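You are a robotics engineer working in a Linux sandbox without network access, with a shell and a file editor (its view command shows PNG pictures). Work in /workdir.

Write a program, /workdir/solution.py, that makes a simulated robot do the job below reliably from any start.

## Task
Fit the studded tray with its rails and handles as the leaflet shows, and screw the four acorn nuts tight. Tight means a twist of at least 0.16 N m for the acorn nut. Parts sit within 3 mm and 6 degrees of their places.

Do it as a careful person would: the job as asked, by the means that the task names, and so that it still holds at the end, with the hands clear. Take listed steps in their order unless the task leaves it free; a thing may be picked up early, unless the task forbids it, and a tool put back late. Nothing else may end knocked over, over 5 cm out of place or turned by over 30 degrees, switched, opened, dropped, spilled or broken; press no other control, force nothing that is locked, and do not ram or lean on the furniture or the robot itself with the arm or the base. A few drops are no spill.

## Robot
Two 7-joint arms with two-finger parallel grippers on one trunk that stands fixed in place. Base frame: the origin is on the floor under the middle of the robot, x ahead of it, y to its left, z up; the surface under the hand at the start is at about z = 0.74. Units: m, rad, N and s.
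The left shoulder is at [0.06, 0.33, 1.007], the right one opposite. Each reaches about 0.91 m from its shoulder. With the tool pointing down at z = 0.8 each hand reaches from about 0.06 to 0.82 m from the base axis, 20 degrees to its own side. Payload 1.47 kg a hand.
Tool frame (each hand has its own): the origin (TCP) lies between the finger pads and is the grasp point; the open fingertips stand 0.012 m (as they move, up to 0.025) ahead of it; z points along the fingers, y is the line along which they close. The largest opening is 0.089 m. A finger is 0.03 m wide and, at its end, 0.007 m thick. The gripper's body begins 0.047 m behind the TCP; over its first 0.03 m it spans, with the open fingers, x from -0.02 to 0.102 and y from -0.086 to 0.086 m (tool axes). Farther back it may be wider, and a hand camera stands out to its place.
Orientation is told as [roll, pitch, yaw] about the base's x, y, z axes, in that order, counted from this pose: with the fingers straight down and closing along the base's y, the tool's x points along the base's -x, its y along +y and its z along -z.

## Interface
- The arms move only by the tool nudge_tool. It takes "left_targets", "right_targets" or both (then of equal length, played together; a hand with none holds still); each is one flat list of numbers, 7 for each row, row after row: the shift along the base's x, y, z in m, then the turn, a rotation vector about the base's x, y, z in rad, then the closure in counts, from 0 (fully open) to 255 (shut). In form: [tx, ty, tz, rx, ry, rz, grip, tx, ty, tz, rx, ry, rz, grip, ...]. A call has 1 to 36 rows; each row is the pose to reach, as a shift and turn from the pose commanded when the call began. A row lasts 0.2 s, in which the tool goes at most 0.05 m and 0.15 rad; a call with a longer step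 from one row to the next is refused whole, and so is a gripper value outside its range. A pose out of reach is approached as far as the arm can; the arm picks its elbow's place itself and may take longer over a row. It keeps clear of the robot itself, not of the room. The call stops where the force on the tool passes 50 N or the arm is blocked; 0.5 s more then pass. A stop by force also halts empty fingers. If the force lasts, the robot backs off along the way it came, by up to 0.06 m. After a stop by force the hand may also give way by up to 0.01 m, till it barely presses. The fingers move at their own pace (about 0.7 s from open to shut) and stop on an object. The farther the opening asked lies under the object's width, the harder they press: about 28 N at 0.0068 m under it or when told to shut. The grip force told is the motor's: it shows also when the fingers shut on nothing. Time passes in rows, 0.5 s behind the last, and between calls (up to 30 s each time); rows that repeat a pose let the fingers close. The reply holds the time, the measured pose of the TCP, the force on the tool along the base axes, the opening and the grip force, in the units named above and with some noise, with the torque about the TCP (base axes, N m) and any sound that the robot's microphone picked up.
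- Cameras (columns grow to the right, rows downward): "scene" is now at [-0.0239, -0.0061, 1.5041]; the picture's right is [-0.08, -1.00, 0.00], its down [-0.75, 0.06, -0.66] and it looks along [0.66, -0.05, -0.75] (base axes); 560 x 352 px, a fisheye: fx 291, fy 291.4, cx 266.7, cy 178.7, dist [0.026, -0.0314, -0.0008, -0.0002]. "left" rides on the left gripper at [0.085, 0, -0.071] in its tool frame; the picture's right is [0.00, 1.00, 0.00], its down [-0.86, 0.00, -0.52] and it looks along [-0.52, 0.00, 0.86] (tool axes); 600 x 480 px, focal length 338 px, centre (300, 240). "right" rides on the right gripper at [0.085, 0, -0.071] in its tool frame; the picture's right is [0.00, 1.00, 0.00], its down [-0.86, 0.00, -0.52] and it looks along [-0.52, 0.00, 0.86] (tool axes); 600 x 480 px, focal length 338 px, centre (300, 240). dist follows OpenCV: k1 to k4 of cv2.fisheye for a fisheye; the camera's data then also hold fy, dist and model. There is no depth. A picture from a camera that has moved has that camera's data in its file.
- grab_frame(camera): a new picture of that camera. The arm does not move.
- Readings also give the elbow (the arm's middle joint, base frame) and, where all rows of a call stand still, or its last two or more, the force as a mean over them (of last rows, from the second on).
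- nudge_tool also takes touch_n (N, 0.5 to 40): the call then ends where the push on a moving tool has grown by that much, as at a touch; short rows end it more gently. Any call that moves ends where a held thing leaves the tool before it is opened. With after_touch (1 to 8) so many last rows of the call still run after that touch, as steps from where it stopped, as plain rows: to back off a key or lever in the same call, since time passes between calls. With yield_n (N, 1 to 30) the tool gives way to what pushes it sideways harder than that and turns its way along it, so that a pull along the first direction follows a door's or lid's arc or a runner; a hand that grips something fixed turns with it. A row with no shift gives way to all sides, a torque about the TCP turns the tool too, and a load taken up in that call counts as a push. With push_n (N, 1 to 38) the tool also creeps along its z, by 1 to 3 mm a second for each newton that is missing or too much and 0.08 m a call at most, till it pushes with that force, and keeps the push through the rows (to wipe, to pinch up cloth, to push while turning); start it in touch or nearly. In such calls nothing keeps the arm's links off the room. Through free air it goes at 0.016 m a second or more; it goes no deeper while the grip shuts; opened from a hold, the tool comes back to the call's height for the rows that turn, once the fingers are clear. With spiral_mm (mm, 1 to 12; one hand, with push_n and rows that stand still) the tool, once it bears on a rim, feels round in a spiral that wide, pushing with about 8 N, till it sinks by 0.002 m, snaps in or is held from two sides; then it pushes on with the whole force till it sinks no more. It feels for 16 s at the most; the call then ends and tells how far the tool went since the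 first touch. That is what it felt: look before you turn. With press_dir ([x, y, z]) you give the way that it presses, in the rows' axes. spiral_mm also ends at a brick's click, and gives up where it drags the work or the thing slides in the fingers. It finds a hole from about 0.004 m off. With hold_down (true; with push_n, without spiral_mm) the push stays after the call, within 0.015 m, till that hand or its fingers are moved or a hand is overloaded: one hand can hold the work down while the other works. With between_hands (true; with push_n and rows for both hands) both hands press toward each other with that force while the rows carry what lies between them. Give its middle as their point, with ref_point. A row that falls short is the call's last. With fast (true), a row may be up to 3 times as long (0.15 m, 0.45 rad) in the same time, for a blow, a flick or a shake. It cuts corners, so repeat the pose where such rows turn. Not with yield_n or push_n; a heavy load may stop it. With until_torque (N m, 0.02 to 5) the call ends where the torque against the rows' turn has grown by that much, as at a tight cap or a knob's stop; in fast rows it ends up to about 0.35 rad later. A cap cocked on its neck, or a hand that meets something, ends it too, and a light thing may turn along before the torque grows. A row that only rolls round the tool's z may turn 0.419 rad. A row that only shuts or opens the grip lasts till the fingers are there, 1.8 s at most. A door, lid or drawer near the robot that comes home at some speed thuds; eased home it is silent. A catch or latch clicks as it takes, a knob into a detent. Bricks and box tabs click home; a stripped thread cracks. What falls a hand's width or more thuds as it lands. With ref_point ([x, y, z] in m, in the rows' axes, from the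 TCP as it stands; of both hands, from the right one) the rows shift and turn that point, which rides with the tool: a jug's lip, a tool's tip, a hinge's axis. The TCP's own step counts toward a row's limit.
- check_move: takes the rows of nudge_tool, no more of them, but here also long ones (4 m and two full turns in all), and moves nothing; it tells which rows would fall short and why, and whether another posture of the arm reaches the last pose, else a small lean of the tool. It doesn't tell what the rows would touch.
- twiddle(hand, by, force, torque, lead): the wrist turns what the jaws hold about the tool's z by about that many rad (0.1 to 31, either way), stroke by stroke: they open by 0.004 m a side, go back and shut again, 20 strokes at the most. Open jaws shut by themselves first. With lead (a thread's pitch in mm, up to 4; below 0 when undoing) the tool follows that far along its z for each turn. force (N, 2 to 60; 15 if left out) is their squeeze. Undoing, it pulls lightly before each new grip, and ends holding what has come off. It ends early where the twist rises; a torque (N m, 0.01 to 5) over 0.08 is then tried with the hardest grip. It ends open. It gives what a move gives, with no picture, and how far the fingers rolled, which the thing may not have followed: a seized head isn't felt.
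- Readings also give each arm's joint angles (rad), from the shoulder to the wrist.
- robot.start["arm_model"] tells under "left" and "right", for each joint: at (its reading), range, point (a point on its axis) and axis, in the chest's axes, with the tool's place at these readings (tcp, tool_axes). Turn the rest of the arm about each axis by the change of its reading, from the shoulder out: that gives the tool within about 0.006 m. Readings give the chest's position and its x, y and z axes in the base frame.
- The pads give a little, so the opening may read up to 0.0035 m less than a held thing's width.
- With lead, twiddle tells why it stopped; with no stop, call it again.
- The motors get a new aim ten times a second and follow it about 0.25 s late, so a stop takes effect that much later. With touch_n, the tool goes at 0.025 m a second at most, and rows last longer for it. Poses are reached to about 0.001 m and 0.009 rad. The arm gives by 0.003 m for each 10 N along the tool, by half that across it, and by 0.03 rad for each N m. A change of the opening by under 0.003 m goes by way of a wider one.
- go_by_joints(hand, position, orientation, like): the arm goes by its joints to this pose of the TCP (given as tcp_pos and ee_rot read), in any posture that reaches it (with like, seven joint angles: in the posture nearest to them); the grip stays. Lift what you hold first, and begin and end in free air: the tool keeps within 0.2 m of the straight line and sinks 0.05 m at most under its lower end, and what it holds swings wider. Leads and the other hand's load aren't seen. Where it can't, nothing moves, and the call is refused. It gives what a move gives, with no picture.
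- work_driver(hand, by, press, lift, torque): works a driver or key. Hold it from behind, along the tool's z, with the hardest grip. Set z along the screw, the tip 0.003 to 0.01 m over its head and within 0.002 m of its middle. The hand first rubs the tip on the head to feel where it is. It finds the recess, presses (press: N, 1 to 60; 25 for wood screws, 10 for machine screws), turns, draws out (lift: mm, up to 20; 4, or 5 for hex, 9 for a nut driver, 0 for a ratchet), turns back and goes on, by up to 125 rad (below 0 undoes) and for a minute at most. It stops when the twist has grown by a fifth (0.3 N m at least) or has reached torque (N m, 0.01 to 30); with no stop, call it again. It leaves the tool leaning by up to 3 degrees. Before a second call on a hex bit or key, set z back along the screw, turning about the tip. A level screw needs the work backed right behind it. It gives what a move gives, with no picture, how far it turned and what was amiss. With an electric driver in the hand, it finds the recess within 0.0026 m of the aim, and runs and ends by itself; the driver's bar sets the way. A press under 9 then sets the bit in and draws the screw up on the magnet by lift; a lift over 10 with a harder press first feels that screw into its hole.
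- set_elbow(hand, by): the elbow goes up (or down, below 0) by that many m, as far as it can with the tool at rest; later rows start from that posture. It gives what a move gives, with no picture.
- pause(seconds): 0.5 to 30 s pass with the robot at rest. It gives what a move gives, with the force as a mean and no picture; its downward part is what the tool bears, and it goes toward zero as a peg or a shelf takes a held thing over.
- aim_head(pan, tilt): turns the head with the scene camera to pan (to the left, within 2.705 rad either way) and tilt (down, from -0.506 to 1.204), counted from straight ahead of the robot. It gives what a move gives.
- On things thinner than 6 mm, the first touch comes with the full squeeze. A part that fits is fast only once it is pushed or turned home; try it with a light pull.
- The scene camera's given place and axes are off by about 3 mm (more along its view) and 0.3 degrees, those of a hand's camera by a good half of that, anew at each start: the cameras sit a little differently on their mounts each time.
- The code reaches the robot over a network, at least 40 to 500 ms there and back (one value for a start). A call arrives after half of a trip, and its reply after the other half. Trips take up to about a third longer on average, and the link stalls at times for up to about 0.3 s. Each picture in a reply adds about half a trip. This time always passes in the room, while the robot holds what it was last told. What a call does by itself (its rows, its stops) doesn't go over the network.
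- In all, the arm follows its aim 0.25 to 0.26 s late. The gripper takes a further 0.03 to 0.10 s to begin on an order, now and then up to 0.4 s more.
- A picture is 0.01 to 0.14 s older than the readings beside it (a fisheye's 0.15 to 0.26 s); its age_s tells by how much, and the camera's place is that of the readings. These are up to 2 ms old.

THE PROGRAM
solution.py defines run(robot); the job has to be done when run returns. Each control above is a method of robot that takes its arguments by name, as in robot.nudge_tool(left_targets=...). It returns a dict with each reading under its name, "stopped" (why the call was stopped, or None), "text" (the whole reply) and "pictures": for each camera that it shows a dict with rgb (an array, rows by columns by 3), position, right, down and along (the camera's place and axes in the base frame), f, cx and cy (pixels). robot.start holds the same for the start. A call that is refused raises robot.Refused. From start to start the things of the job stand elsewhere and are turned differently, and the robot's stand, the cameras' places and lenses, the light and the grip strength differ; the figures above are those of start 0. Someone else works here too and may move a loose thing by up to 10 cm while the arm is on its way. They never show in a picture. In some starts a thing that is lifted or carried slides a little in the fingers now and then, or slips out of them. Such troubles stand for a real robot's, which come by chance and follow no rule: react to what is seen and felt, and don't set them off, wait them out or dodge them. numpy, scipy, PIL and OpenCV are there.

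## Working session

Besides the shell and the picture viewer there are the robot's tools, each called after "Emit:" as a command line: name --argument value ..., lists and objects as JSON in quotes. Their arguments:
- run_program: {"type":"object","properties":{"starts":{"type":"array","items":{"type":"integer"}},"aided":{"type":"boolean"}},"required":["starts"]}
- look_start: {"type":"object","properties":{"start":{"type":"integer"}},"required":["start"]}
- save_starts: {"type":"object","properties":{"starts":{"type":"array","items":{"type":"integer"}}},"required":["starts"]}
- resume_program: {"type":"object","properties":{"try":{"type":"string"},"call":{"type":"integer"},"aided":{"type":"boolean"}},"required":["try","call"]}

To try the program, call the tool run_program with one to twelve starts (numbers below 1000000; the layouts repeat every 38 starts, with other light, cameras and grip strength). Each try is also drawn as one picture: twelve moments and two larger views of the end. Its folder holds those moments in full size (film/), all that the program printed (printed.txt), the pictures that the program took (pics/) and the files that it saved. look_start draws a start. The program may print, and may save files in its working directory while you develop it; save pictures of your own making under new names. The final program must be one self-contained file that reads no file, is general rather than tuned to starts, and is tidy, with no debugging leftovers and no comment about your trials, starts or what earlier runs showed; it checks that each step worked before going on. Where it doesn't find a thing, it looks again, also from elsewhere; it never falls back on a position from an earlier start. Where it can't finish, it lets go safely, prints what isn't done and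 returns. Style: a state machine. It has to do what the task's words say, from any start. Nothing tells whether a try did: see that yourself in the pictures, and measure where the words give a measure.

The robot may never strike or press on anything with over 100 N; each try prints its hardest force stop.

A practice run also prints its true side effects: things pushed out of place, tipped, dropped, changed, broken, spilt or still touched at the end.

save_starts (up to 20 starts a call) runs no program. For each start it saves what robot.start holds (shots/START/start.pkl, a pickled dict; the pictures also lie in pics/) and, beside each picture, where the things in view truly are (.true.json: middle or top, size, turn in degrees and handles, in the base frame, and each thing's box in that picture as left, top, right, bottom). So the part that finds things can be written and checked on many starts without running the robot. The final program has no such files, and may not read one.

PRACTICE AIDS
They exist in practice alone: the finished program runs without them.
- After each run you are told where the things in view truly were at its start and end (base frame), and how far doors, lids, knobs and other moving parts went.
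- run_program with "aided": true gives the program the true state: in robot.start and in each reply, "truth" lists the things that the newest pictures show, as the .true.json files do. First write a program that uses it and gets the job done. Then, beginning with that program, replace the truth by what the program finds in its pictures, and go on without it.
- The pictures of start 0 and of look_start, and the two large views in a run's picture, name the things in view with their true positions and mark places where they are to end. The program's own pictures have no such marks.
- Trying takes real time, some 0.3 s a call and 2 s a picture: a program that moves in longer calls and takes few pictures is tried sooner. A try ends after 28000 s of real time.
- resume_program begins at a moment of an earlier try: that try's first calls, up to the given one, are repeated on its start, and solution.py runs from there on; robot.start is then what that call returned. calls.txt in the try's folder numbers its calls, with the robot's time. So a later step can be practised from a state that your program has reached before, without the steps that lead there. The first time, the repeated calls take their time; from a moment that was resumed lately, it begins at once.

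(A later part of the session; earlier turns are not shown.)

```bash
cd /workdir && cat src/b_vision.py
```

```text
# ---------------------------------------------------------------- pictures

def fill(image, outlines, value):
    for points in outlines:
        cv2.fillConvexPoly(image, cv2.convexHull(np.round(np.clip(points, -3e4, 3e4) * 16).astype(np.int32)), value, shift=4)
    return image


def ramp(image, low, high):
    return np.float32(np.clip((image - low) / (high - low), 0, 1))


def disc(size):
    return cv2.getStructuringElement(cv2.MORPH_ELLIPSE, (size, size))


def most(mask, otherwise):
    return mask if np.count_nonzero(mask) > 3000 else otherwise


class View:
    """A picture as layers of evidence from -1 to 1, with a mask of what the gripper leaves in sight."""

    def __init__(self, picture, arm=None):
        self.picture, self.arm = picture, arm
        self.f, self.centre = picture['f'], np.array([picture['cx'], picture['cy']], float)
        rgb = picture['rgb']
        if picture.get('dist') is not None:
            lens = np.array([[self.f, 0, picture['cx']], [0, picture['fy'], picture['cy']], [0, 0, 1]])
            plain = np.array([[self.f, 0, picture['cx']], [0, self.f, picture['cy']], [0, 0, 1]])
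            rgb = cv2.fisheye.undistortImage(rgb, lens, np.array(picture['dist'], float), Knew=plain)
        self.rgb, self.grey = rgb, rgb.mean(axis=2, dtype=np.float32)
        self.seen = np.ones_like(self.grey)
        self.place(arm.mount if arm else np.zeros(9))
        if arm:
            self.hide([piece @ arm.R.T + arm.p for piece in gripper(arm.width)[:4]], 6)

    def layers(self):
        """The evidence for each colour: felt against wood, neither of these, yellow, and yellow with its gleams."""
        red, green, blue = cv2.split(np.log(cv2.GaussianBlur(np.float32(self.rgb), (0, 0), 0.6) + 6))
        greens = (2 * green - red - blue > 0.35) & (abs(red - blue) < 0.5) & (green > 3.7)
        warmth = np.median((red - blue)[greens]) - 0.05 if np.count_nonzero(greens) > 3000 else 0
        tint = float(warmth - np.clip(warmth, -0.12, 0.12)) / 2
        red, blue = red - tint, blue + tint
        felt = ramp(green - red, 0, 0.1) * ramp(green - blue, 0.1, 0.18) * ramp(green, 3.3, 3.7)
        lit = most(felt > 0.9, self.grey >= np.median(self.grey))
        cast = np.clip(np.median((green - blue)[lit]) - 0.27, -0.06, 0.06)
        around = np.maximum(np.log(cv2.medianBlur(self.rgb[..., 1].copy(), 61) + 6.0), np.median(green[lit]))
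        spare = np.clip(np.log(255) - around, 0.25, 0.72)
        gleam = cv2.morphologyEx(ramp((green - around) / spare, 0.35, 1), cv2.MORPH_OPEN, np.ones((3, 3)))
        yellow, brass = (cv2.morphologyEx(2 * ramp(green - blue - cast + more, 0.46, 0.78) - 1, cv2.MORPH_CLOSE, disc(3))
                         for more in (0, 1.2 * gleam))
        brown = most((red - green > 0.1) & (green - blue - cast > 0.28) & (green > np.median(green[lit]) - 0.4), lit)
        wood = ramp(green - np.median(green[brown]), -0.65, -0.45)
        for hue in (red - green, green - blue):
            wood = wood * ramp(np.abs(hue - np.median(hue[brown])), 0.14, 0.08)
        return {'felt': felt - wood, 'other': 1 - 2 * np.minimum(felt + wood, 1), 'yellow': yellow, 'brass': brass}

    def place(self, mount):
        """Corrects the camera's given pose by a shift and a turn in its own axes, and by the arm's own offset."""
        given = np.array([self.picture[axis] for axis in ('right', 'down', 'along')], float)
        self.position = self.picture['position'] + mount[:3] @ given + mount[6:]
        self.axes = turn(mount[3:6]) @ given

    def project(self, points):
        local = (points - self.position) @ self.axes.T
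        return self.centre + self.f * local[..., :2] / np.maximum(local[..., 2:], 0.01)

    def land(self, pixels, z):
        rays = np.concatenate([(pixels - self.centre) / self.f, np.ones_like(pixels[..., :1])], -1) @ self.axes
        return self.position + rays * (z - self.position[2]) / rays[..., 2:]

    def hide(self, pieces, margin):
        mask = fill(np.zeros(self.seen.shape, np.uint8), [self.project(piece) for piece in pieces], 1)
        self.seen = self.seen * (1 - cv2.dilate(mask, np.ones((2 * margin + 1,) * 2, np.uint8)))

    def without(self, things):
        view = copy.copy(self)
        view.hide([piece for thing in things for piece in thing.outline()], 2)
        return view

    def without_leaflet(self, face, foot):
        """This view with the leaflet's printed face hidden and no gleam taken for brass at its foot; both are maps."""
        view, places = copy.copy(self), self.land(np.dstack(np.indices(self.seen.shape)[::-1]), TABLE)
        view.layers = dict(self.layers, brass=np.where(SPACE.lookup(foot, places), self.layers['yellow'], self.layers['brass']))
        view.seen = self.seen * (1 - SPACE.lookup(face, places))
        return view


class Grid:
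    """A map of the table around a place, with rows along y and columns along x."""

    def __init__(self, middle, half, cell):
        self.middle, self.half, self.cell = np.array(middle[:2]), np.array(half), cell
        self.corner = self.middle - self.half
        self.size = tuple(round(2 * h / cell) for h in half)

    def cells(self, points):
        return (points[..., :2] - self.corner) / self.cell

    def point(self, row, column):
        return np.append(self.corner + self.cell * np.array([column, row]), 0.0)

    def points(self):
        rows, columns = np.indices(self.size[::-1])
        return np.dstack([self.corner + self.cell * np.dstack([columns, rows]), 0 * rows])

    def lookup(self, values, points):
        cells = np.clip(np.int32(self.cells(points) + 0.5), 0, np.subtract(self.size, 1))
        return values[cells[..., 1], cells[..., 0]]

    def evidence(self, views, layer, z, doubt=0.6):
        """The mean of a layer, or else of the brightness, over the views as they fall on the plane at a height."""
        total = weight = 0
        for view in views:
            pixels = np.float32([[150, 100], [450, 100], [450, 300], [150, 300]])
            warp = cv2.getPerspectiveTransform(pixels, np.float32(self.cells(view.land(pixels, z))))
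            total = total + cv2.warpPerspective((view.layers[layer] if layer else view.grey) * view.seen, warp, self.size)
            weight = weight + cv2.warpPerspective(view.seen, warp, self.size)
        return total / (weight + doubt)


SPACE = Grid((0.6, 0.0), (0.5, 0.8), MM)


# ---------------------------------------------------------------- finding things

COLOURS = {'board': 'felt', 'tray': 'other', 'barrel': 'other', 'tumbler': 'other'}


class Match:
    """Compares a thing's outline with the evidence near a place, in the nearest views that show it."""

    def __init__(self, views, thing, slack, count=6):
        self.patches = []
        points = np.vstack(thing.outline())
        for view in sorted(views, key=lambda view: np.linalg.norm(thing.p - view.position)):
            pixel = np.linalg.norm(thing.p - view.position) / view.f
            pixels = view.project(points)
            low = np.int32(np.maximum(pixels.min(0) - slack / pixel, 0))
            high = np.int32(np.minimum(pixels.max(0) + slack / pixel, view.seen.shape[::-1]))
            area = np.s_[low[1]:high[1], low[0]:high[0]]
            if len(self.patches) < count and min(high - low) > slack / pixel and view.seen[area].mean() > 0.15:
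                zoom = int(np.clip(400 / np.sqrt(np.prod(high - low)), 1, 3))
                colour, seen = view.layers[COLOURS.get(thing.kind, 'brass')], view.seen[area]
                layers = cv2.resize(cv2.merge([colour[area] * seen, seen]), None, fx=zoom, fy=zoom)
                self.patches.append((view, low, zoom, layers, (pixel / zoom / MM) ** 2))
        self.ray = unit(sum((unit(view.position - thing.p) for view, *_ in self.patches), 0.01 * UP))

    def rate(self, thing):
        """Sets the thing's score (the evidence under it, in square mm), its cover (the mean) and how much of it the best view shows."""
        sums, outline, thing.in_sight = np.zeros(2), thing.outline(), 0.0
        points, cuts = np.vstack(outline), np.cumsum([len(piece) for piece in outline[:-1]], dtype=int)
        for view, low, zoom, layers, scale in self.patches:
            mask = fill(np.zeros(layers.shape[:2], np.uint8), np.split((view.project(points) - low + 0.5) * zoom - 0.5, cuts), 1)
            means = np.array(cv2.mean(layers, mask)[:2])
            sums += means * cv2.countNonZero(mask) * scale
            thing.in_sight = max(thing.in_sight, means[1])
        thing.score, thing.cover = sums[0], sums[0] / (sums[1] + 100)
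        return thing

    def fit(self, thing, shifts, turns, steps):
        """Climbs by shifts along, and turns about, the given directions, in shrinking steps of so many mm."""
        best = self.rate(thing)
        points = np.vstack(thing.outline()) - thing.p
        moves = [(np.array(way), 0 * UP) for way in shifts]
        moves += [(0 * UP, axis / (0.7 * np.linalg.norm(np.cross(points, axis), axis=1).max())) for axis in turns]
        for step in steps:
            for _ in range(12):
                before = best
                for shift, rotation in moves:
                    for d in (step * MM, -step * MM):
                        trial = self.rate(best.moved(d * shift, d * rotation))
                        if trial.score > best.score:
                            best = trial
                            break
                if best is before:
                    break
        return best


SMALL = ('baluster', 'nut')
RESTS = {'baluster': (0, 90), 'nut': (0, 52, 90, 134), 'rail': (0, 90), 'handle': (0, 92), 'tray': (0,), 'board': (0,)}


def rests(kind, step, tilts=None):
    """The ways a thing can stand or lie, about step rad apart in yaw."""
    for tilt in np.radians(tilts or RESTS[kind]):
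        one_way = kind in SMALL and not tilt
        span = 2 * np.pi if tilt and kind in ('nut', 'handle') else np.pi
        for yaw in [0.0] if one_way else np.arange(0, span - 1e-6, span / round(span / step)):
            yield turn(UP * yaw) @ turn([0, tilt, 0] if kind in SMALL else [tilt, 0, 0])


def skeleton(thing):
    """Points along the middle lines of a thing's pieces."""
    ends = [np.mean(np.split(piece, 2), axis=1) for piece in thing.outline()]
    return np.vstack([np.linspace(a, b, 3 + 2 * int(apart(a, b) / 0.02))[1::2] for a, b in ends])


def sift(views, grid, free, kind, count):
    """Lays a long part in all attitudes across pairs of brass spots, and returns the poses that show the most brass."""
    heights, places, brass, spots = np.arange(TABLE, 0.86, 0.004), grid.points(), [], []
    for z in heights:
        layer = grid.evidence(views, 'brass', z, 1.5)
        smooth = cv2.GaussianBlur(layer, (0, 0), 1)
        ridges = smooth == np.minimum(*(cv2.dilate(smooth, np.ones(size)) for size in ((1, 3), (3, 1))))
        spots.append(places[ridges & (smooth > 0.05) & free] + z * UP)
        brass.append(cv2.dilate(layer, np.ones((2, 2))))
    brass, spots = np.pad(brass, 1, constant_values=-1), np.random.permutation(np.vstack(spots))[:1500]
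    span, height, rolls = (0.2, 0, 1) if kind == 'rail' else (0.09, 0.018, 24)
    pairs = np.argwhere(np.triu(abs(cdist(spots, spots) - span) < 3 * MM))
    a, b = np.repeat(spots[np.random.permutation(pairs)[:8000].T], rolls, axis=1)
    R = attitude(unit(b - a), np.resize(circle(rolls), len(a))[:, None])
    p, cells, found = (a + b) / 2 - height * R[..., 2], [], []
    note('   spots', len(spots), len(pairs))  #DEV
    for bone in skeleton(Thing(kind, 0 * UP)):
        points = p + R @ bone
        indices = np.vstack([(points[:, 2] - TABLE) / 0.004, grid.cells(points).T[::-1]])
        cells.append(np.ravel_multi_index(np.int32(indices + 1.5), brass.shape, 'clip'))
    while len(found) < count:
        scores = sum(brass.ravel()[bone] for bone in cells) * (abs(R[:, 2, 0]) < 0.6)
        if not np.any(scores > 0):
            break
        k = scores.argmax()
        found.append(Thing(kind, p[k].copy(), R[k].copy()))
        for _, row, column in (np.unravel_index(bone[k], brass.shape) for bone in cells):
            brass[:, max(row - 5, 0):row + 6, max(column - 5, 0):column + 6] *= 0.1
    return found


def sweep(views, grid, free, shapes, count):
    """Slides the shapes' outlines over the map and returns them at the places that show the most brass."""
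    slices, best, which = {}, np.full(grid.size[::-1], -1, np.float32), np.zeros(grid.size[::-1], int)
    for index, shape in enumerate(shapes):
        points, score = skeleton(shape), 0
        for point in points:
            level = round(point[2] / 0.004)
            if level not in slices:
                slices[level] = cv2.dilate(grid.evidence(views, 'brass', level * 0.004), np.ones((3, 3)))
            shift = np.float32([[1, 0, -round(point[0] / grid.cell)], [0, 1, -round(point[1] / grid.cell)]])
            score = score + cv2.warpAffine(slices[level], shift, grid.size, flags=cv2.INTER_NEAREST, borderValue=-1)
        score = cv2.blur(score / len(points), (3, 3))
        which[score > best] = index
        best = np.maximum(best, score)
    found, best = [], np.where(free, best, -1)
    while len(found) < count and best.max() > 0:
        row, column = np.unravel_index(best.argmax(), best.shape)
        found.append(shapes[which[row, column]].moved(grid.point(row, column)))
        cv2.circle(best, (int(column), int(row)), int(0.018 / grid.cell), -1.0, -1)
    return found


def find_slab(views, grid, kind, z):
    """Finds the board or the tray as the rectangle that holds the most of its colour."""
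    evidence, best = grid.evidence(views, COLOURS[kind], z, 0.3), None
    for R in rests(kind, 0.06):
        slab = Thing(kind, z * UP, R)
        half = int(np.abs(slab.outline()[0][:, :2]).max() / grid.cell) + 1
        kernel = fill(np.zeros((2 * half + 1,) * 2, np.float32), [slab.outline()[0][:, :2] / grid.cell + half], 1)
        scores = cv2.filter2D(evidence, -1, kernel / kernel.sum(), borderType=cv2.BORDER_CONSTANT)
        slab = slab.moved(grid.point(*np.unravel_index(scores.argmax(), scores.shape)))
        slab.score = scores.max()
        best = slab if best is None or slab.score > best.score else best
    return Match(views, best, 0.03, len(views)).fit(best, LEVEL, [UP], (4, 2, 1))


def surroundings(board):
    """A coarse map of the table, with the areas behind the board and beside it."""
    grid = Grid(SPACE.middle, SPACE.half, 4 * MM)
    x, y, _ = np.moveaxis(board.local(grid.points()), -1, 0)
    return grid, (x > 0.19) & (abs(y) < 0.32), (x > -0.15) & (abs(y) > 0.31)


def find_tumblers(views, board):
    """The round things of a tumbler's size beside the board."""
    grid, _, beside = surroundings(board)
    radius = np.hypot(*np.mgrid[-11:12, -11:12]) * grid.cell
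    inside, around = np.float32(radius < 0.023), np.float32(abs(radius - 0.037) < 0.006)
    kernel = inside / inside.sum() - around / around.sum()
    scores, tumblers = cv2.filter2D(grid.evidence(views, 'other', 0.785), -1, kernel) * beside, []
    while scores.max() > 0.75:
        row, column = np.unravel_index(scores.argmax(), scores.shape)
        guess = Thing('tumbler', grid.point(row, column) + TABLE * UP)
        body = Match(views, guess, 0.015).fit(guess, LEVEL, [], (3, 1.5))
        if body.cover > 0.6:
            rim = Thing('rim', body.p)
            tumblers.append(Thing('tumbler', Match(views, rim, 0.01).fit(rim, LEVEL, [], (2, 1)).p))
        cv2.circle(scores, (int(column), int(row)), 11, 0.0, -1)
    return tumblers


def find_fixtures(views, board):
    """A map of heights for the large things around the board: low ones beside it, and ones behind it that lean back."""
    grid, behind, beside = surroundings(board)
    low, wide = (np.uint8(area & (cv2.blur(grid.evidence(views, 'other', z), (3, 3)) > 0.2))
                 for area, z in ((beside, 0.785), (behind, 0.745)))
    low = cv2.morphologyEx(low, cv2.MORPH_OPEN, disc(7))
    wide &= cv2.dilate(cv2.erode(wide, disc(19)), disc(27))
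    depth = np.maximum(np.cumsum(cv2.dilate(wide, np.ones((5, 1))), axis=1) - 0.5, 0) * grid.cell
    heights = np.maximum(np.minimum(TABLE + 3 * depth, 1.05), np.where(cv2.dilate(low, disc(3)), 0.802, TABLE))
    return cv2.resize(np.float32(heights), SPACE.size, interpolation=cv2.INTER_NEAREST)


RINGS = [(0, (62.7, 65.2), 20), (0, (24.1, 27.1), 8), (0, (12.0,), 6), (92.3, (21.6,), 8), (-92.3, (21.6,), 8)]


def centre_on_rings(view, tray):
    grid = Grid(tray.p, (0.1, 0.1), 0.5 * MM)
    floor = grid.evidence([view], None, TRAY_FLOOR, 0.01)
    lines = np.minimum(cv2.morphologyEx(floor, cv2.MORPH_TOPHAT, np.ones((7, 7))), 60)
    radius = np.hypot(*np.mgrid[-138:139, -138:139]) / 2
    kernel = sum(np.exp(-((radius - r) / 0.9) ** 2) / np.sqrt(r) for x, radii, _ in RINGS if not x for r in radii)
    scores = cv2.filter2D(lines, -1, kernel - cv2.GaussianBlur(kernel, (0, 0), 4))[140:-140, 140:-140]
    place = grid.point(*np.add(np.unravel_index(scores.argmax(), scores.shape), 140))
    return Thing('tray', place + TRAY_FLOOR * UP, tray.R)


def ring_marks(view, tray, reach):
    """Pixels on the rings engraved in the tray's floor, each with its ring's place and radius."""
    marks = []
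    for x, radii, sectors in RINGS:
        span = 1.25 + (reach if x else 1.5)
        offsets = np.arange(-span, span + 0.1, 0.25)
        for middle in circle(sectors):
            rays = np.array([heading(middle + a) for a in np.linspace(-2, 2, 11) / sectors])
            points = (x * heading(0) + np.add.outer(offsets, radii)[..., None, None] * rays) * MM @ tray.R.T + tray.p
            pixels = np.float32(view.project(points)).reshape(len(offsets), -1, 2)
            if cv2.remap(view.seen, pixels, None, cv2.INTER_NEAREST).min() < 1:
                continue
            profile = cv2.remap(view.grey, pixels, None, cv2.INTER_CUBIC).mean(axis=1)
            ridge = profile[5:-5] - (profile[:-10] + profile[10:]) / 2
            k = ridge.argmax()
            if 0 < k < len(ridge) - 1 and ridge[k] > 12:
                before, peak, after = ridge[k - 1:k + 2]
                offset = offsets[k + 5] + 0.125 * (before - after) / (before - 2 * peak + after)
                point = (x * heading(0) + (radii[0] + offset) * heading(middle)) * MM @ tray.R.T + tray.p
                marks.append([*view.project(point), x, radii[0]])
    return np.reshape(marks, (-1, 4))


def fit_rings(sightings, tray, arms=()):
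    """Fits the tray's pose, and the camera mounts of the given arms, to pairs of a view and its ring marks.

    The tray's score counts the marks that agree, its cover those of them on the rosettes, which give its yaw.
    """
    spread = np.repeat([2 * MM, 0.002, 1 * MM], 3)

    def posed(values):
        for arm, mount in zip(arms, values[3:].reshape(-1, 9)):
            arm.mount = mount * spread
        for view, _ in sightings:
            view.place(view.arm.mount)
        return tray.moved(np.append(values[:2], 0) * MM, UP * values[2] * 0.01)

    def misses(values):
        pose, errors = posed(values), [0.01 * values[:3], 0.25 * values[3:]]
        for view, marks in sightings:
            local = pose.local(view.land(marks[:, :2], TRAY_FLOOR)) / MM
            errors.append(np.hypot(local[:, 0] - marks[:, 2], local[:, 1]) - marks[:, 3])
        return np.concatenate(errors)

    values = np.concatenate([np.zeros(3)] + [arm.mount / spread for arm in arms])
    for scale in (1.0, 0.3):
        values = least_squares(misses, values, loss='cauchy', f_scale=scale).x
    agree = np.abs(misses(values)[len(values):]) < 0.4
    result = posed(values)
    result.score, result.cover = agree.sum(), np.count_nonzero(np.vstack([marks for _, marks in sightings])[agree, 2])
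    return result


def sight_tray(view, tray):
    """The tray as this one view shows it, with the ring marks."""
    tray = centre_on_rings(view, tray)
    for span in (4.0, 1.5):
        marks = ring_marks(view, tray, span)
        tray = fit_rings([(view, marks)], tray)
    return tray, marks


def levels_under(thing, board, tray):
    """The heights of the surfaces that a thing may rest on."""
    x, y, _ = board.local(thing.p)
    off_board = max(abs(x) - 0.18, abs(y) - 0.3)
    if np.all(np.abs(tray.local(thing.p)[:2]) < [0.135, 0.087]):
        return [TRAY_FLOOR]
    if thing.kind == 'rail' and 0.1 < x < 0.18 and abs(y) < 0.04:
        return [RACK]
    return [FELT] * bool(off_board < 0.005) + [TABLE] * bool(off_board > -0.005)


def identify(views, near, board, tray, steps, kinds=SMALL):
    """Which small part lies at the place of a guess, and how."""
    match = Match(views, Thing('nut', near.p), 0.02)
    guesses = []
    for level in levels_under(near, board, tray):
        middle = match.fit(Thing('nut', near.p).resting(level - 0.002), LEVEL, [], (4, 2)).p
        for kind in kinds:
            for tilt in RESTS[kind]:
                ways = [match.rate(Thing(kind, middle, R).resting(level)) for R in rests(kind, 0.5, [tilt])]
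                ways.sort(key=lambda way: -way.score)
                guesses += [match.fit(way, LEVEL, [], steps[:2]) for way in ways[:2 * len(steps) ** 2]]
    guesses.sort(key=lambda guess: -guess.score)
    fits = [match.fit(guess, LEVEL, [UP] * (guess.tilt > 0.1), steps) for guess in guesses[:6]]
    return max(fits, key=lambda fit: fit.score * (1.01 if fit.tilt < 0.1 else 1))


def refine(views, guess, board, tray, steps):
    """Fits a long part as resting level, or askew if that fits clearly better; an askew rail is taken to lie flat."""
    kind, along = guess.kind, unit(guess.R[:, 0] * [1, 1, 0])
    across, match = np.cross(UP, along), Match(views, guess, 0.03, 8)
    freedoms = [across, match.ray, along], [UP, across] + [along] * (kind == 'handle')
    rough = match.fit(guess, *freedoms, steps[:-1])
    match = Match(views, rough, 0.015, 8)
    ways = [attitude(heading(azimuth(rough.R[:, 0])), np.radians(tilt)) for tilt in either_way(RESTS[kind])]
    fits = [match.fit(Thing(kind, rough.p, R).resting(z), [across, along], [UP], steps)
            for R in ways for z in levels_under(rough, board, tray)]
    level = max(fits, key=lambda fit: fit.score * (1.12 if fit.tilt < 0.1 else 1))
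    starts = [Thing(kind, start.p, attitude(start.R[:, 0], 0) if kind == 'rail' else start.R) for start in (rough, level)]
    askew = max((match.fit(start, *freedoms, steps) for start in starts), key=lambda fit: fit.score)
    if askew.score < level.score * (1.06 if kind == 'rail' else 1.09):
        return level
    lowest = Thing('nut', min(np.vstack(askew.solid()), key=lambda point: point[2]))
    return match.rate(askew.moved(UP * np.clip(min(levels_under(lowest, board, tray)) - askew.foot, 0, 5 * MM)))


def plausible(thing, views):
    if thing.kind in SMALL:
        return thing.cover > 0.2 and (thing.in_sight > 0.62 or thing.score > 40 * len(views))
    if thing.kind == 'rail':
        return thing.cover > 0.25 and thing.score > 300 * len(views)
    barrel = Thing('barrel', thing.p, thing.R)
    return thing.cover > 0.12 and thing.score > 80 * len(views) and Match(views, barrel, 0.01).rate(barrel).cover > 0.25


def find_parts(views, board, tray, clutter, known):
    """The loose parts in the views, each sought in what the others leave unexplained: the long ones, then twice the small ones."""
    grid = Grid(board.p + [0.02, 0, 0], (0.28, 0.52), 2 * MM)
    free = (SPACE.lookup(clutter, grid.points()) < FELT) & (board.local(grid.points())[..., 0] > -0.24)
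    face, foot = (cv2.dilate(np.uint8(clutter > 0.83), np.ones((81, reach))) for reach in (45, 91))
    found, views = [], [view.without(known + [Thing('lip', tray.p, tray.R)]).without_leaflet(face, foot) for view in views]
    missing = collections.Counter(seat.kind for seat in SEATS) - collections.Counter(thing.kind for thing in known)
    for kind, spare in itertools.product(('rail', 'handle'), (2, 7)):
        guesses = sift(views, grid, free, kind, missing[kind] + spare) if missing[kind] else []
        for thing in sorted((refine(views, guess, board, tray, (3, 1.5, 0.7)) for guess in guesses), key=lambda fit: -fit.score):
            if missing[kind] and plausible(Match(views, thing, 0.015, 8).rate(thing), views):
                found, views = found + [thing], [view.without([thing]) for view in views]
                missing[kind] -= 1
    shapes = [Thing('baluster', 0 * UP, R).resting(z) for R in rests('baluster', 1.6) for z in (TABLE, FELT, TRAY_FLOOR)]
    for count in (20, 6):
        guesses = [Match(views, guess, 0.01).fit(guess, LEVEL, [UP], (2, 1)) for guess in sweep(views, grid, free, shapes, count)]
        for guess in sorted(guesses, key=lambda guess: -guess.cover):
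            if Match(views, guess, 0.01).rate(guess).cover > -0.2 and guess.in_sight > 0.3:
                thing = identify(views, guess, board, tray, (1.5,), SMALL if missing['baluster'] else ['nut'])
                if plausible(thing, views):
                    found, views = found + [thing], [view.without([thing]) for view in views]
    return found
```

```bash
cd /workdir && cat tmp/x5.py; cat tmp/p1.py; cat tmp/s6.py; cat tmp/t8.py; cat tmp/h.py
```

```text
DROPS = collections.Counter(); QUOTA = {'baluster': 0, 'rail': 5, 'handle': 4, 'nut': 4}; JOB = [None]; ARMED = [False]
PATIENCE = 22
_carry, _follow, _choose, _recover = Job.carry, Arm.follow, Job.choose, Job.recover
LAST = [None]; MISSES = [0]
def carry(self):
    JOB[0] = self; kind = self.held.kind; n = sum(SEATS[k].kind == kind for k in self.filled)
    limit = QUOTA[kind] if n or kind == 'nut' else QUOTA[kind] // 2
    ARMED[0] = DROPS[kind] < limit and self.plan.goal.thing is not self.plan.source and (self.plan.goal.seat is not None or np.random.rand() < 0.5)
    try: return _carry(self)
    finally: ARMED[0] = False
def follow(self, poses):
    if not ARMED[0] or apart(poses[-1][0], self.p) < 0.03: return _follow(self, poses)
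    ARMED[0] = False; job = JOB[0]; DROPS[job.held.kind] += 1; MISSES[0] = 0
    high = [k for k, (p, _) in enumerate(poses) if p[2] > job.plan.grip.held.frame_at(job.plan.source)[0][2] + 0.04] or [len(poses) - 1]
    k = np.random.choice(high[:14]); part = job.held.carried(*poses[k])
    if k > 12: _follow(self, poses[:k - 6]); poses, k = poses[k - 6:], 6
    lead = self.route(poses[0], step=0.048, swing=0.145); rows = lead + (poses + poses[-1:] * 3)[1:k + 3]; n = len(lead) + k - 1
    gap = self.gap; self.play(rows, [gap] * n + [self.width + 0.012] * (len(rows) - n))
    self.play([(self.p, self.R)] * 5); self.grip(gap)
    note('DROP', job.held.kind, 'row', k, 'of', len(poses), 'at', part.p, 'board', job.board.p, 'width', self.width)
    if self.holding: raise Trouble('DROP did not drop')
    raise Trouble('dropped')
def choose(self):
    if self.due == 'nut' and DROPS['nut'] >= QUOTA['nut'] and not self.stale and any(p.kind == 'nut' for p in self.loose): note('TEST OVER', len(self.loose)); return self.finish
    try: return _choose(self)
    except Trouble:
        MISSES[0] += 1
        if MISSES[0] > 3: note('GIVEN UP'); return self.finish
        raise
Job.carry, Arm.follow, Job.choose = carry, follow, choose
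exec(open('/workdir/tmp/w1.py').read().split("if __name__")[0])
L=FakeLink(); arms=[Arm(L,'left'),Arm(L,'right')]
def attempt(part,others,b,tr,H,seats):
    out=[]
    for k in range(3):
        ter=Terrain(H,[b,tr]+others); t0=time.time(); pl=plan_step(part,seats,b,tr,arms,ter,0.01)
        if pl: return ' '.join(out+['GRIP'])
        t0=time.time(); pu=plan_push(part,b,arms,ter,0.01)
        if not pu: return ' '.join(out+['STUCK'])
        d=pu.end-pu.start; n=np.linalg.norm(d); part=part.moved(d*(n-0.009)/n)
        out.append('%s:tilt%.0f %s %.0fs'%(pu.arm.name[0],np.degrees(angle_between(pu.R[:,2],-UP)),np.round((d*(n-0.009)/n@tr.R)[:2]*1000),time.time()-t0))
    return ' '.join(out+['...'])
if __name__=='__main__':
    s,b,tr,loose,H,_=state_at('027_start142',3000); known=[SEATS[k].carried(tr.p,tr.R) for k in s['filled']]
    print(tr.p,tr.R[:,0],s['filled'])
    rng=np.random.default_rng(int(sys.argv[1]))
    cases=[(-131,53,134)] if sys.argv[1]=='0' else []
    for k in range(8):
        tilt=rng.choice([0,52,90,134]); s1=rng.choice([1,-1])
        cases.append((rng.uniform(-98,98),s1*rng.uniform(62,76),tilt) if rng.random()<0.6 else (s1*rng.uniform(110,124),rng.uniform(-50,50),tilt))
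    for x,y,tilt in cases:
        part=Thing('nut',tr.p+tr.R@[x*MM,y*MM,0],turn(UP*rng.uniform(0,6.3))@turn([0,np.radians(tilt),0])).resting(TRAY_FLOOR)
        print('%4.0f %4.0f t%3d'%(x,y,tilt),np.round(part.p[:2]-tr.p[:2],2),attempt(part,known,b,tr,H,[9]),flush=True)
# find parts in a saved survey and plan for the long ones that are due
exec(open('/workdir/tmp/w1.py').read().split("if __name__")[0])
L=FakeLink(); arms=[Arm(L,'left'),Arm(L,'right')]
import os
for spec in sys.argv[1:]:
    run,name,kind=spec.split(':'); f=f'/workdir/tmp/found_{run}_{name}.pkl'
    if not os.path.exists(f):
        V,b,*_=survey(run,'001'); find_clutter(V,b); FX=find_clutter.fixtures
        V,b,tr,known,truth=survey(run,name); H=find_clutter(V,b,FX); F=find_parts(V,b,tr,H,known)
        pickle.dump(([(t.kind,t.p,t.R) for t in [b,tr]+F],[(t.kind,t.p,t.R) for t in known],np.float16(H-TABLE)),open(f,'wb'))
    T,K,H=pk(f); H=np.float32(H)+np.float32(TABLE); b,tr,*F=[Thing(*t) for t in T]; known=[Thing(*t) for t in K]
    seats=[k for k,x in enumerate(SEATS) if x.kind==kind and not any(t.kind==kind and np.linalg.norm(t.p-x.carried(tr.p,tr.R).p)<0.002 for t in known)]
    for part in [t for t in F if t.kind==kind]:
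        t0=time.time(); ter=Terrain(H,[b,tr]+[t for t in F if t is not part]+known); pl=plan_step(part,seats,b,tr,arms,ter,0.01)
        print(spec,part.p,'tilt %.0f'%np.degrees(part.tilt),'%.0fs'%(time.time()-t0),pl and (pl.arm.name,'%.2f'%pl.merit,'gap %.1f'%(pl.gap*1000),np.array(pl.grip.lean),pl.grip.held.p*1000,pl.goal.seat,pl.goal.thing.p,round(np.degrees(pl.goal.thing.tilt))),flush=True)
exec(open('/workdir/tmp/h.py').read())
L=FakeLink(); arms=[Arm(L,'left'),Arm(L,'right')]
def real_world(st):
    import os
    f=f'/workdir/tmp/world{st}.pkl'
    if not os.path.exists(f):
        D,S,b,tr=quick(st); H=find_clutter(S,b); P=find_parts(S,b,tr,H,[])
        pickle.dump(([(t.kind,t.p,t.R) for t in [b,tr]+P],np.float16(H-TABLE)),open(f,'wb'))
    T,H=pk(f); T=[Thing(*t) for t in T]; return T[0],T[1],T[2:],np.float32(H)+np.float32(TABLE)
for i in eval(sys.argv[1]):
    b,tr,parts,H=(real_world if len(sys.argv)>2 else true_world)(i); done=[]; out=[]; t0=time.time()
    for kind in ('baluster','rail','handle','nut'):
        todo=sorted([p for p in parts if p.kind==kind],key=lambda p:(-round(p.tilt),p.p[0] if kind=='rail' else 0))
        for part in todo:
            parts.remove(part); s='%s%d'%(kind[0],np.degrees(part.tilt))
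            for step in range(5):
                ter=Terrain(H,[b,tr]+parts+[SEATS[k].carried(tr.p,tr.R) for k in done])
                seats=[k for k,x in enumerate(SEATS) if x.kind==kind and k not in done]
                pl=plan_step(part,seats,b,tr,arms,ter,0.01)
                if pl is None: s+=' FAIL'; done.append(seats[0]); break
                roll=pl.grip.lean[1]
                s+=':%s'%pl.arm.name[0]+('p%.2f'%pl.grip.lean[0] if abs(pl.grip.lean[0])>0.01 else '')+('r%.1f'%roll if abs(roll)>0.01 else '')+('!' if pl.gap<pl.grip.width+0.007 else '')+('T' if abs(pl.grip.width-HOLDS[kind].width*MM)>1e-4 else '')
                if pl.goal.seat is not None:
                    done.append(pl.goal.seat); s+='^'*int(pl.goal.merit<0); break
                t=pl.goal.thing; s+='>%d'%round(np.degrees(t.tilt))
                if t.tilt>0.5:
                    a=t.R[:,2]; part=t if kind not in SMALL else Thing(kind,t.p,turn(UP*azimuth(a))@turn([0,t.tilt,0]))
                else: part=Thing(kind,t.p,np.eye(3) if kind in SMALL else turn(UP*azimuth(t.R[:,0]))).resting(FELT)
            else: s+=' LOOP'; done.append(seats[0])
            if len(s)>4 and not(kind=='baluster' and part.tilt<0.1 and '>' not in s and '!' not in s): out.append(s)
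    print(i,'%.0fs'%(time.time()-t0),'  '.join(out),flush=True)
import sys,time; sys.path.insert(0,'/workdir')
from tools import *
import glob
src=''.join(open(f).read() for f in sorted(glob.glob('/workdir/src/[a-z]_*.py')))
exec(compile(src,'all','exec'))
np.set_printoptions(precision=4,suppress=True,linewidth=160)
KIND={'brass baluster':'baluster','acorn nut':'nut','side rail':'rail','arched handle':'handle','studded tray':'tray','green work board':'board','tumbler':'tumbler'}
class FakeArm:
    def __init__(s,name): s.name=name; s.mount=np.zeros(9)
    def at(s,read):
        s.p=np.array(read[s.name+'_tcp_pos']); s.R=Rotation.from_euler('xyz',read[s.name+'_ee_rot']).as_matrix()@TOOL_DOWN; s.width=read[s.name+'_gripper_width']; return s
def views_of(path):
    D=dataset(path); A={n:FakeArm(n) for n in('left','right')}
    for d in D: d['view']=View(d['pic'],A[d['hand']].at(d['read']) if d['hand']!='scene' else None)
    return D,A
def overlay(view,things,sc=1,ev=False):
    im=view.picture['rgb'].copy()
    if ev: im=np.dstack([np.uint8(127+127*view.layers[ev if isinstance(ev,str) else 'brass']*view.seen)]*3)
    im=cv2.resize(im,None,fx=sc,fy=sc,interpolation=cv2.INTER_CUBIC)
    for t in things:
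        m=fill(np.zeros(im.shape[:2],np.uint8),[(view.project(p)+0.5)*sc-0.5 for p in t.outline()],1)
        cs,_=cv2.findContours(m,cv2.RETR_LIST,cv2.CHAIN_APPROX_NONE)
        cv2.drawContours(im,cs,-1,{'nut':(255,0,0),'baluster':(0,255,255)}.get(t.kind,(255,0,255)),1)
    return im
def zoomed(view,things,P,half=45,sc=4,ev=False):
    im=overlay(view,things,sc,ev); u,v=np.int32(view.project(np.array(P))*sc); h=half*sc
    im=cv2.copyMakeBorder(im,2*h,2*h,2*h,2*h,0)
    return im[max(v+h,0):v+3*h,max(u+h,0):u+3*h][::-1,::-1]

def setup(path):
    D,A=views_of(path)
    b=find_slab([D[0]['view']],Grid(np.array([0.6,0]),np.array([0.45,0.7]),5*MM),'board',FELT)
    S=[d['view'] for d in D if d['tag']=='survey']; C=[d['view'] for d in D if d['tag']=='tray']
    tr=find_slab(S,Grid(b.p,np.array([0.24,0.4]),4*MM),'tray',TRAY_FLOOR)
    si=[(v,sight_tray(v,tr)[1]) for v in C]; tr=fit_rings(si,tr,list(A.values()))
    for d in D[1:]: d['view'].place(d['view'].arm.mount)
    b=Match(S,b,0.02,12).fit(b,LEVEL,[UP],(4,2,1,0.5))
    return D,A,S,b,tr
def centre(t): return t.p+t.R[:,2]*0.021 if t.kind=='handle' else t.p
def report(F,T):
    T=[t for t in T if KIND.get(t['name']) in('baluster','nut','rail','handle')]; used=set()
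    for f in F:
        k=min(range(len(T)),key=lambda k:apart(T[k]['centre'],centre(f))); t=T[k]; e=(centre(f)-t['centre'])*1000
        if np.hypot(*e[:2])<12:
            used.add(k); bad=KIND[t['name']]!=f.kind or abs(np.degrees(f.tilt)-t['tilt'])>6
            if bad or f.cover<0.4 or np.abs(e).max()>3: print('   %-9s cover %.2f score %5.0f err %5.1f %5.1f %5.1f tilt %3.0f/%3.0f %s'%(f.kind,f.cover,f.score,*e,np.degrees(f.tilt),t['tilt'],'WRONG '+t['name'] if bad else ''))
        else: print('   %-9s cover %.2f score %5.0f EXTRA'%(f.kind,f.cover,f.score),f.p)
    for k,t in enumerate(T):
        if k not in used: print('   MISSED',t['name'],t['centre'],t['tilt'])
SURV=[('014',n) for n in (8,10,17,22,23,14,6,12)]+[('015',36),('015',30)]
SETS=[('011',1),('011',8),('011',22),('011',31),('013',39),('013',60),('013',36),('013',17)]
def quick(st):
    r,m,b,tr=pk('/workdir/tmp/cache.pkl')[st]; D=dataset(f'/workdir/runs/{r}_start{st}/data.pkl'); A={n:FakeArm(n) for n in m}
    for n in m: A[n].mount=m[n]
    for d in D[1:]: d['view']=View(d['pic'],A[d['hand']].at(d['read']))
    return D,[d['view'] for d in D if d['tag']=='survey'],Thing('board',*b),Thing('tray',*tr)
def topdown(m): return np.ascontiguousarray(np.swapaxes(m,0,1)[::-1,::-1])
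class FakeLink:
    def __init__(s): s.state=load(0)
def true_thing(t):
    k=KIND[t['name']]; yaw=np.radians(t['yaw']); tilt=np.radians(t['tilt']); c=np.array(t['centre'])
    if k in SMALL: return Thing(k,c,turn(UP*(yaw+np.pi/2))@turn([0,tilt if t['tilt']>10 else 0,0]))
    if k=='handle':
        R=turn(UP*yaw)@turn([tilt if t['tilt']>30 else 0,0,0]); return Thing(k,c-R[:,2]*0.021,R)
    if k=='tray': return Thing(k,[c[0],c[1],TRAY_FLOOR],turn(UP*yaw))
    if k=='board': return Thing(k,[c[0],c[1],FELT],turn(UP*(yaw+np.pi/2)))
    return Thing(k,c,turn(UP*yaw))
def true_world(i):
    T=truth(i); th=[true_thing(t) for t in T if KIND.get(t['name']) not in(None,'tumbler')]
    b=[t for t in th if t.kind=='board'] or [Thing('board',np.mean([t.p for t in th if t.kind=='rail'],0)*[1,1,0]+[-0.14,0,FELT])]; b=b[0]
    tr=[t for t in th if t.kind=='tray'][0]; parts=[t for t in th if t.kind not in('board','tray')]
    H=np.full(SPACE.size[::-1],TABLE,np.float32); P=SPACE.points(); x,y=P[...,0]-b.p[0],P[...,1]-b.p[1]
    for dx in (0.06,0.141):
        for dy in (-0.362,-0.443,-0.524): H[np.hypot(x-dx,y-dy)<0.0255]=0.8
    H[np.hypot((x-0.21)/1.1,y-0.495)<0.17]=0.802
    w=(x>0.22)&(y>-0.2)&(y<0.27); H[w]=np.clip(TABLE+3*(x-0.23),TABLE,1.05)[w]
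    return b,tr,parts,H
def state_at(run,clock):
    S,H=pk(f'/workdir/runs/{run}/states.pkl'); s=[x for x in S if x['clock']<=clock][-1]
    H=np.float32(cv2.imdecode(H,0))/500+np.float32(TABLE); T=lambda t:Thing(*t[:3])
    arms=[Arm(FakeLink(),n) for n,_ in s['arms']]
    return s,T(s['board']),T(s['tray']),[T(t) for t in s['loose']],H,arms
def saved_views(run,name):
    D=dataset(glob.glob(f'/workdir/runs/{run}/{name}*.pkl')[0]); V=[]
    for d in D:
        a=FakeArm(d['hand']).at(d['read']); a.mount=d['mount']; a.p=a.p+a.mount[6:]; V.append(View(d['pic'],a))
    return D,V
def find_clutter(V,b,first=None):
    T=find_tumblers(V,b); F=find_fixtures([v.without(T) for v in V],b) if first is None else first
    find_clutter.fixtures=F
    return fill(F.copy(),[SPACE.cells(t.outline()[0]) for t in T],0.8)
ERODE=[5]
```

```bash
cd /workdir && grep -n '==\|!!!!\|found\|kept' runs/027_start142/log.txt | tail -90 | cut -c1-150; cat runs/027_start142/printed.txt | tail -30
```

```text
499:== choose 2269.5000 right
500:!!!! choose no loose nut is in sight
501:== recover 2269.5000 right
502:== choose 2269.5000 right
503:== survey 2269.5000 right
505:  kept 066_survey call 1193
508:== choose 2327.9000 left
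509:!!!! choose no loose nut is in sight
510:== recover 2327.9000 left
511:== choose 2327.9000 left
512:== survey 2327.9000 left
514:  kept 067_survey call 1230
517:== choose 2392.9000 right
518:!!!! choose no loose nut is in sight
519:== recover 2392.9000 right
520:== choose 2392.9000 right
521:== survey 2392.9000 right
523:  kept 068_survey call 1265
526:== choose 2467.8000 left
527:!!!! choose no loose nut is in sight
528:== recover 2467.8000 left
529:== choose 2467.8000 left
530:== survey 2467.8000 left
532:  kept 069_survey call 1313
534:  found nut 134 0.60 [ 0.427  -0.147   0.7747] 
536:== choose 2541.7000 right
537:!!!! choose no hand can get at a nut
538:== recover 2541.7000 right
539:== choose 2541.7000 right
540:== survey 2541.7000 right
542:  kept 070_survey call 1347
545:== choose 2613.9000 left
546:!!!! choose no loose nut is in sight
547:== recover 2613.9000 left
548:== choose 2613.9000 left
549:== survey 2613.9000 left
551:  kept 071_survey call 1382
554:== choose 2674.9000 right
555:!!!! choose no loose nut is in sight
556:== recover 2674.9000 right
557:== choose 2674.9000 right
558:== survey 2674.9000 right
560:  kept 072_survey call 1422
563:== choose 2748.7000 left
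564:!!!! choose no loose nut is in sight
565:== recover 2748.7000 left
566:== choose 2748.7000 left
567:== survey 2748.7000 left
569:  kept 073_survey call 1459
572:== choose 2814.6000 right
573:!!!! choose no loose nut is in sight
574:== recover 2814.6000 right
575:== choose 2814.6000 right
576:== survey 2814.6000 right
578:  kept 074_survey call 1493
581:== choose 2887.7000 left
582:!!!! choose no loose nut is in sight
583:== recover 2887.7000 left
584:== choose 2887.7000 left
585:== survey 2887.7000 left
587:  kept 075_survey call 1538
590:== choose 2960.4000 right
591:!!!! choose no loose nut is in sight
592:== recover 2960.4000 right
593:== choose 2960.4000 right
594:== survey 2960.4000 right
596:  kept 076_survey call 1574
599:== choose 3024.5000 left
600:!!!! choose no loose nut is in sight
601:== recover 3024.5000 left
602:== choose 3024.5000 left
603:== survey 3024.5000 left
605:  kept 077_survey call 1610
608:== choose 3089.1000 right
609:!!!! choose no loose nut is in sight
610:== recover 3089.1000 right
611:== choose 3089.1000 right
612:== survey 3089.1000 right
614:  kept 078_survey call 1644
617:== choose 3150.9000 left
618:!!!! choose no loose nut is in sight
619:== recover 3150.9000 left
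620:== choose 3150.9000 left
621:== survey 3150.9000 left
623:  kept 079_survey call 1682
626:== choose 3222.9000 right
627:!!!! choose no loose nut is in sight
628:== recover 3222.9000 right
629:== choose 3222.9000 right
630:== finish 3222.9000 right
carry: the right arm was stopped: stopped in row 1 (right hand): the held thing left the tool; the commanded pose is now the measured one
carry: the left arm was stopped: stopped in row 16 (left hand): the held thing left the tool; the commanded pose is now the measured one
confirm: the baluster is not on its seat
carry: the left arm was stopped: stopped in row 10 (left hand): the held thing left the tool; the commanded pose is now the measured one
pick: the baluster has moved
choose: no loose baluster is in sight
carry: the right arm was stopped: stopped in row 7 (right hand): the held thing left the tool; the commanded pose is now the measured one
carry: the right arm was stopped: stopped in row 13 (right hand): the held thing left the tool; the commanded pose is now the measured one
choose: no loose nut is in sight
choose: no loose nut is in sight
choose: no loose nut is in sight
choose: no loose nut is in sight
choose: no hand can get at a nut
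choose: no loose nut is in sight
choose: no loose nut is in sight
choose: no loose nut is in sight
choose: no loose nut is in sight
choose: no loose nut is in sight
choose: no loose nut is in sight
choose: no loose nut is in sight
choose: no loose nut is in sight
choose: no loose nut is in sight
choose: no loose nut is in sight
Not done: 1 x nut
```

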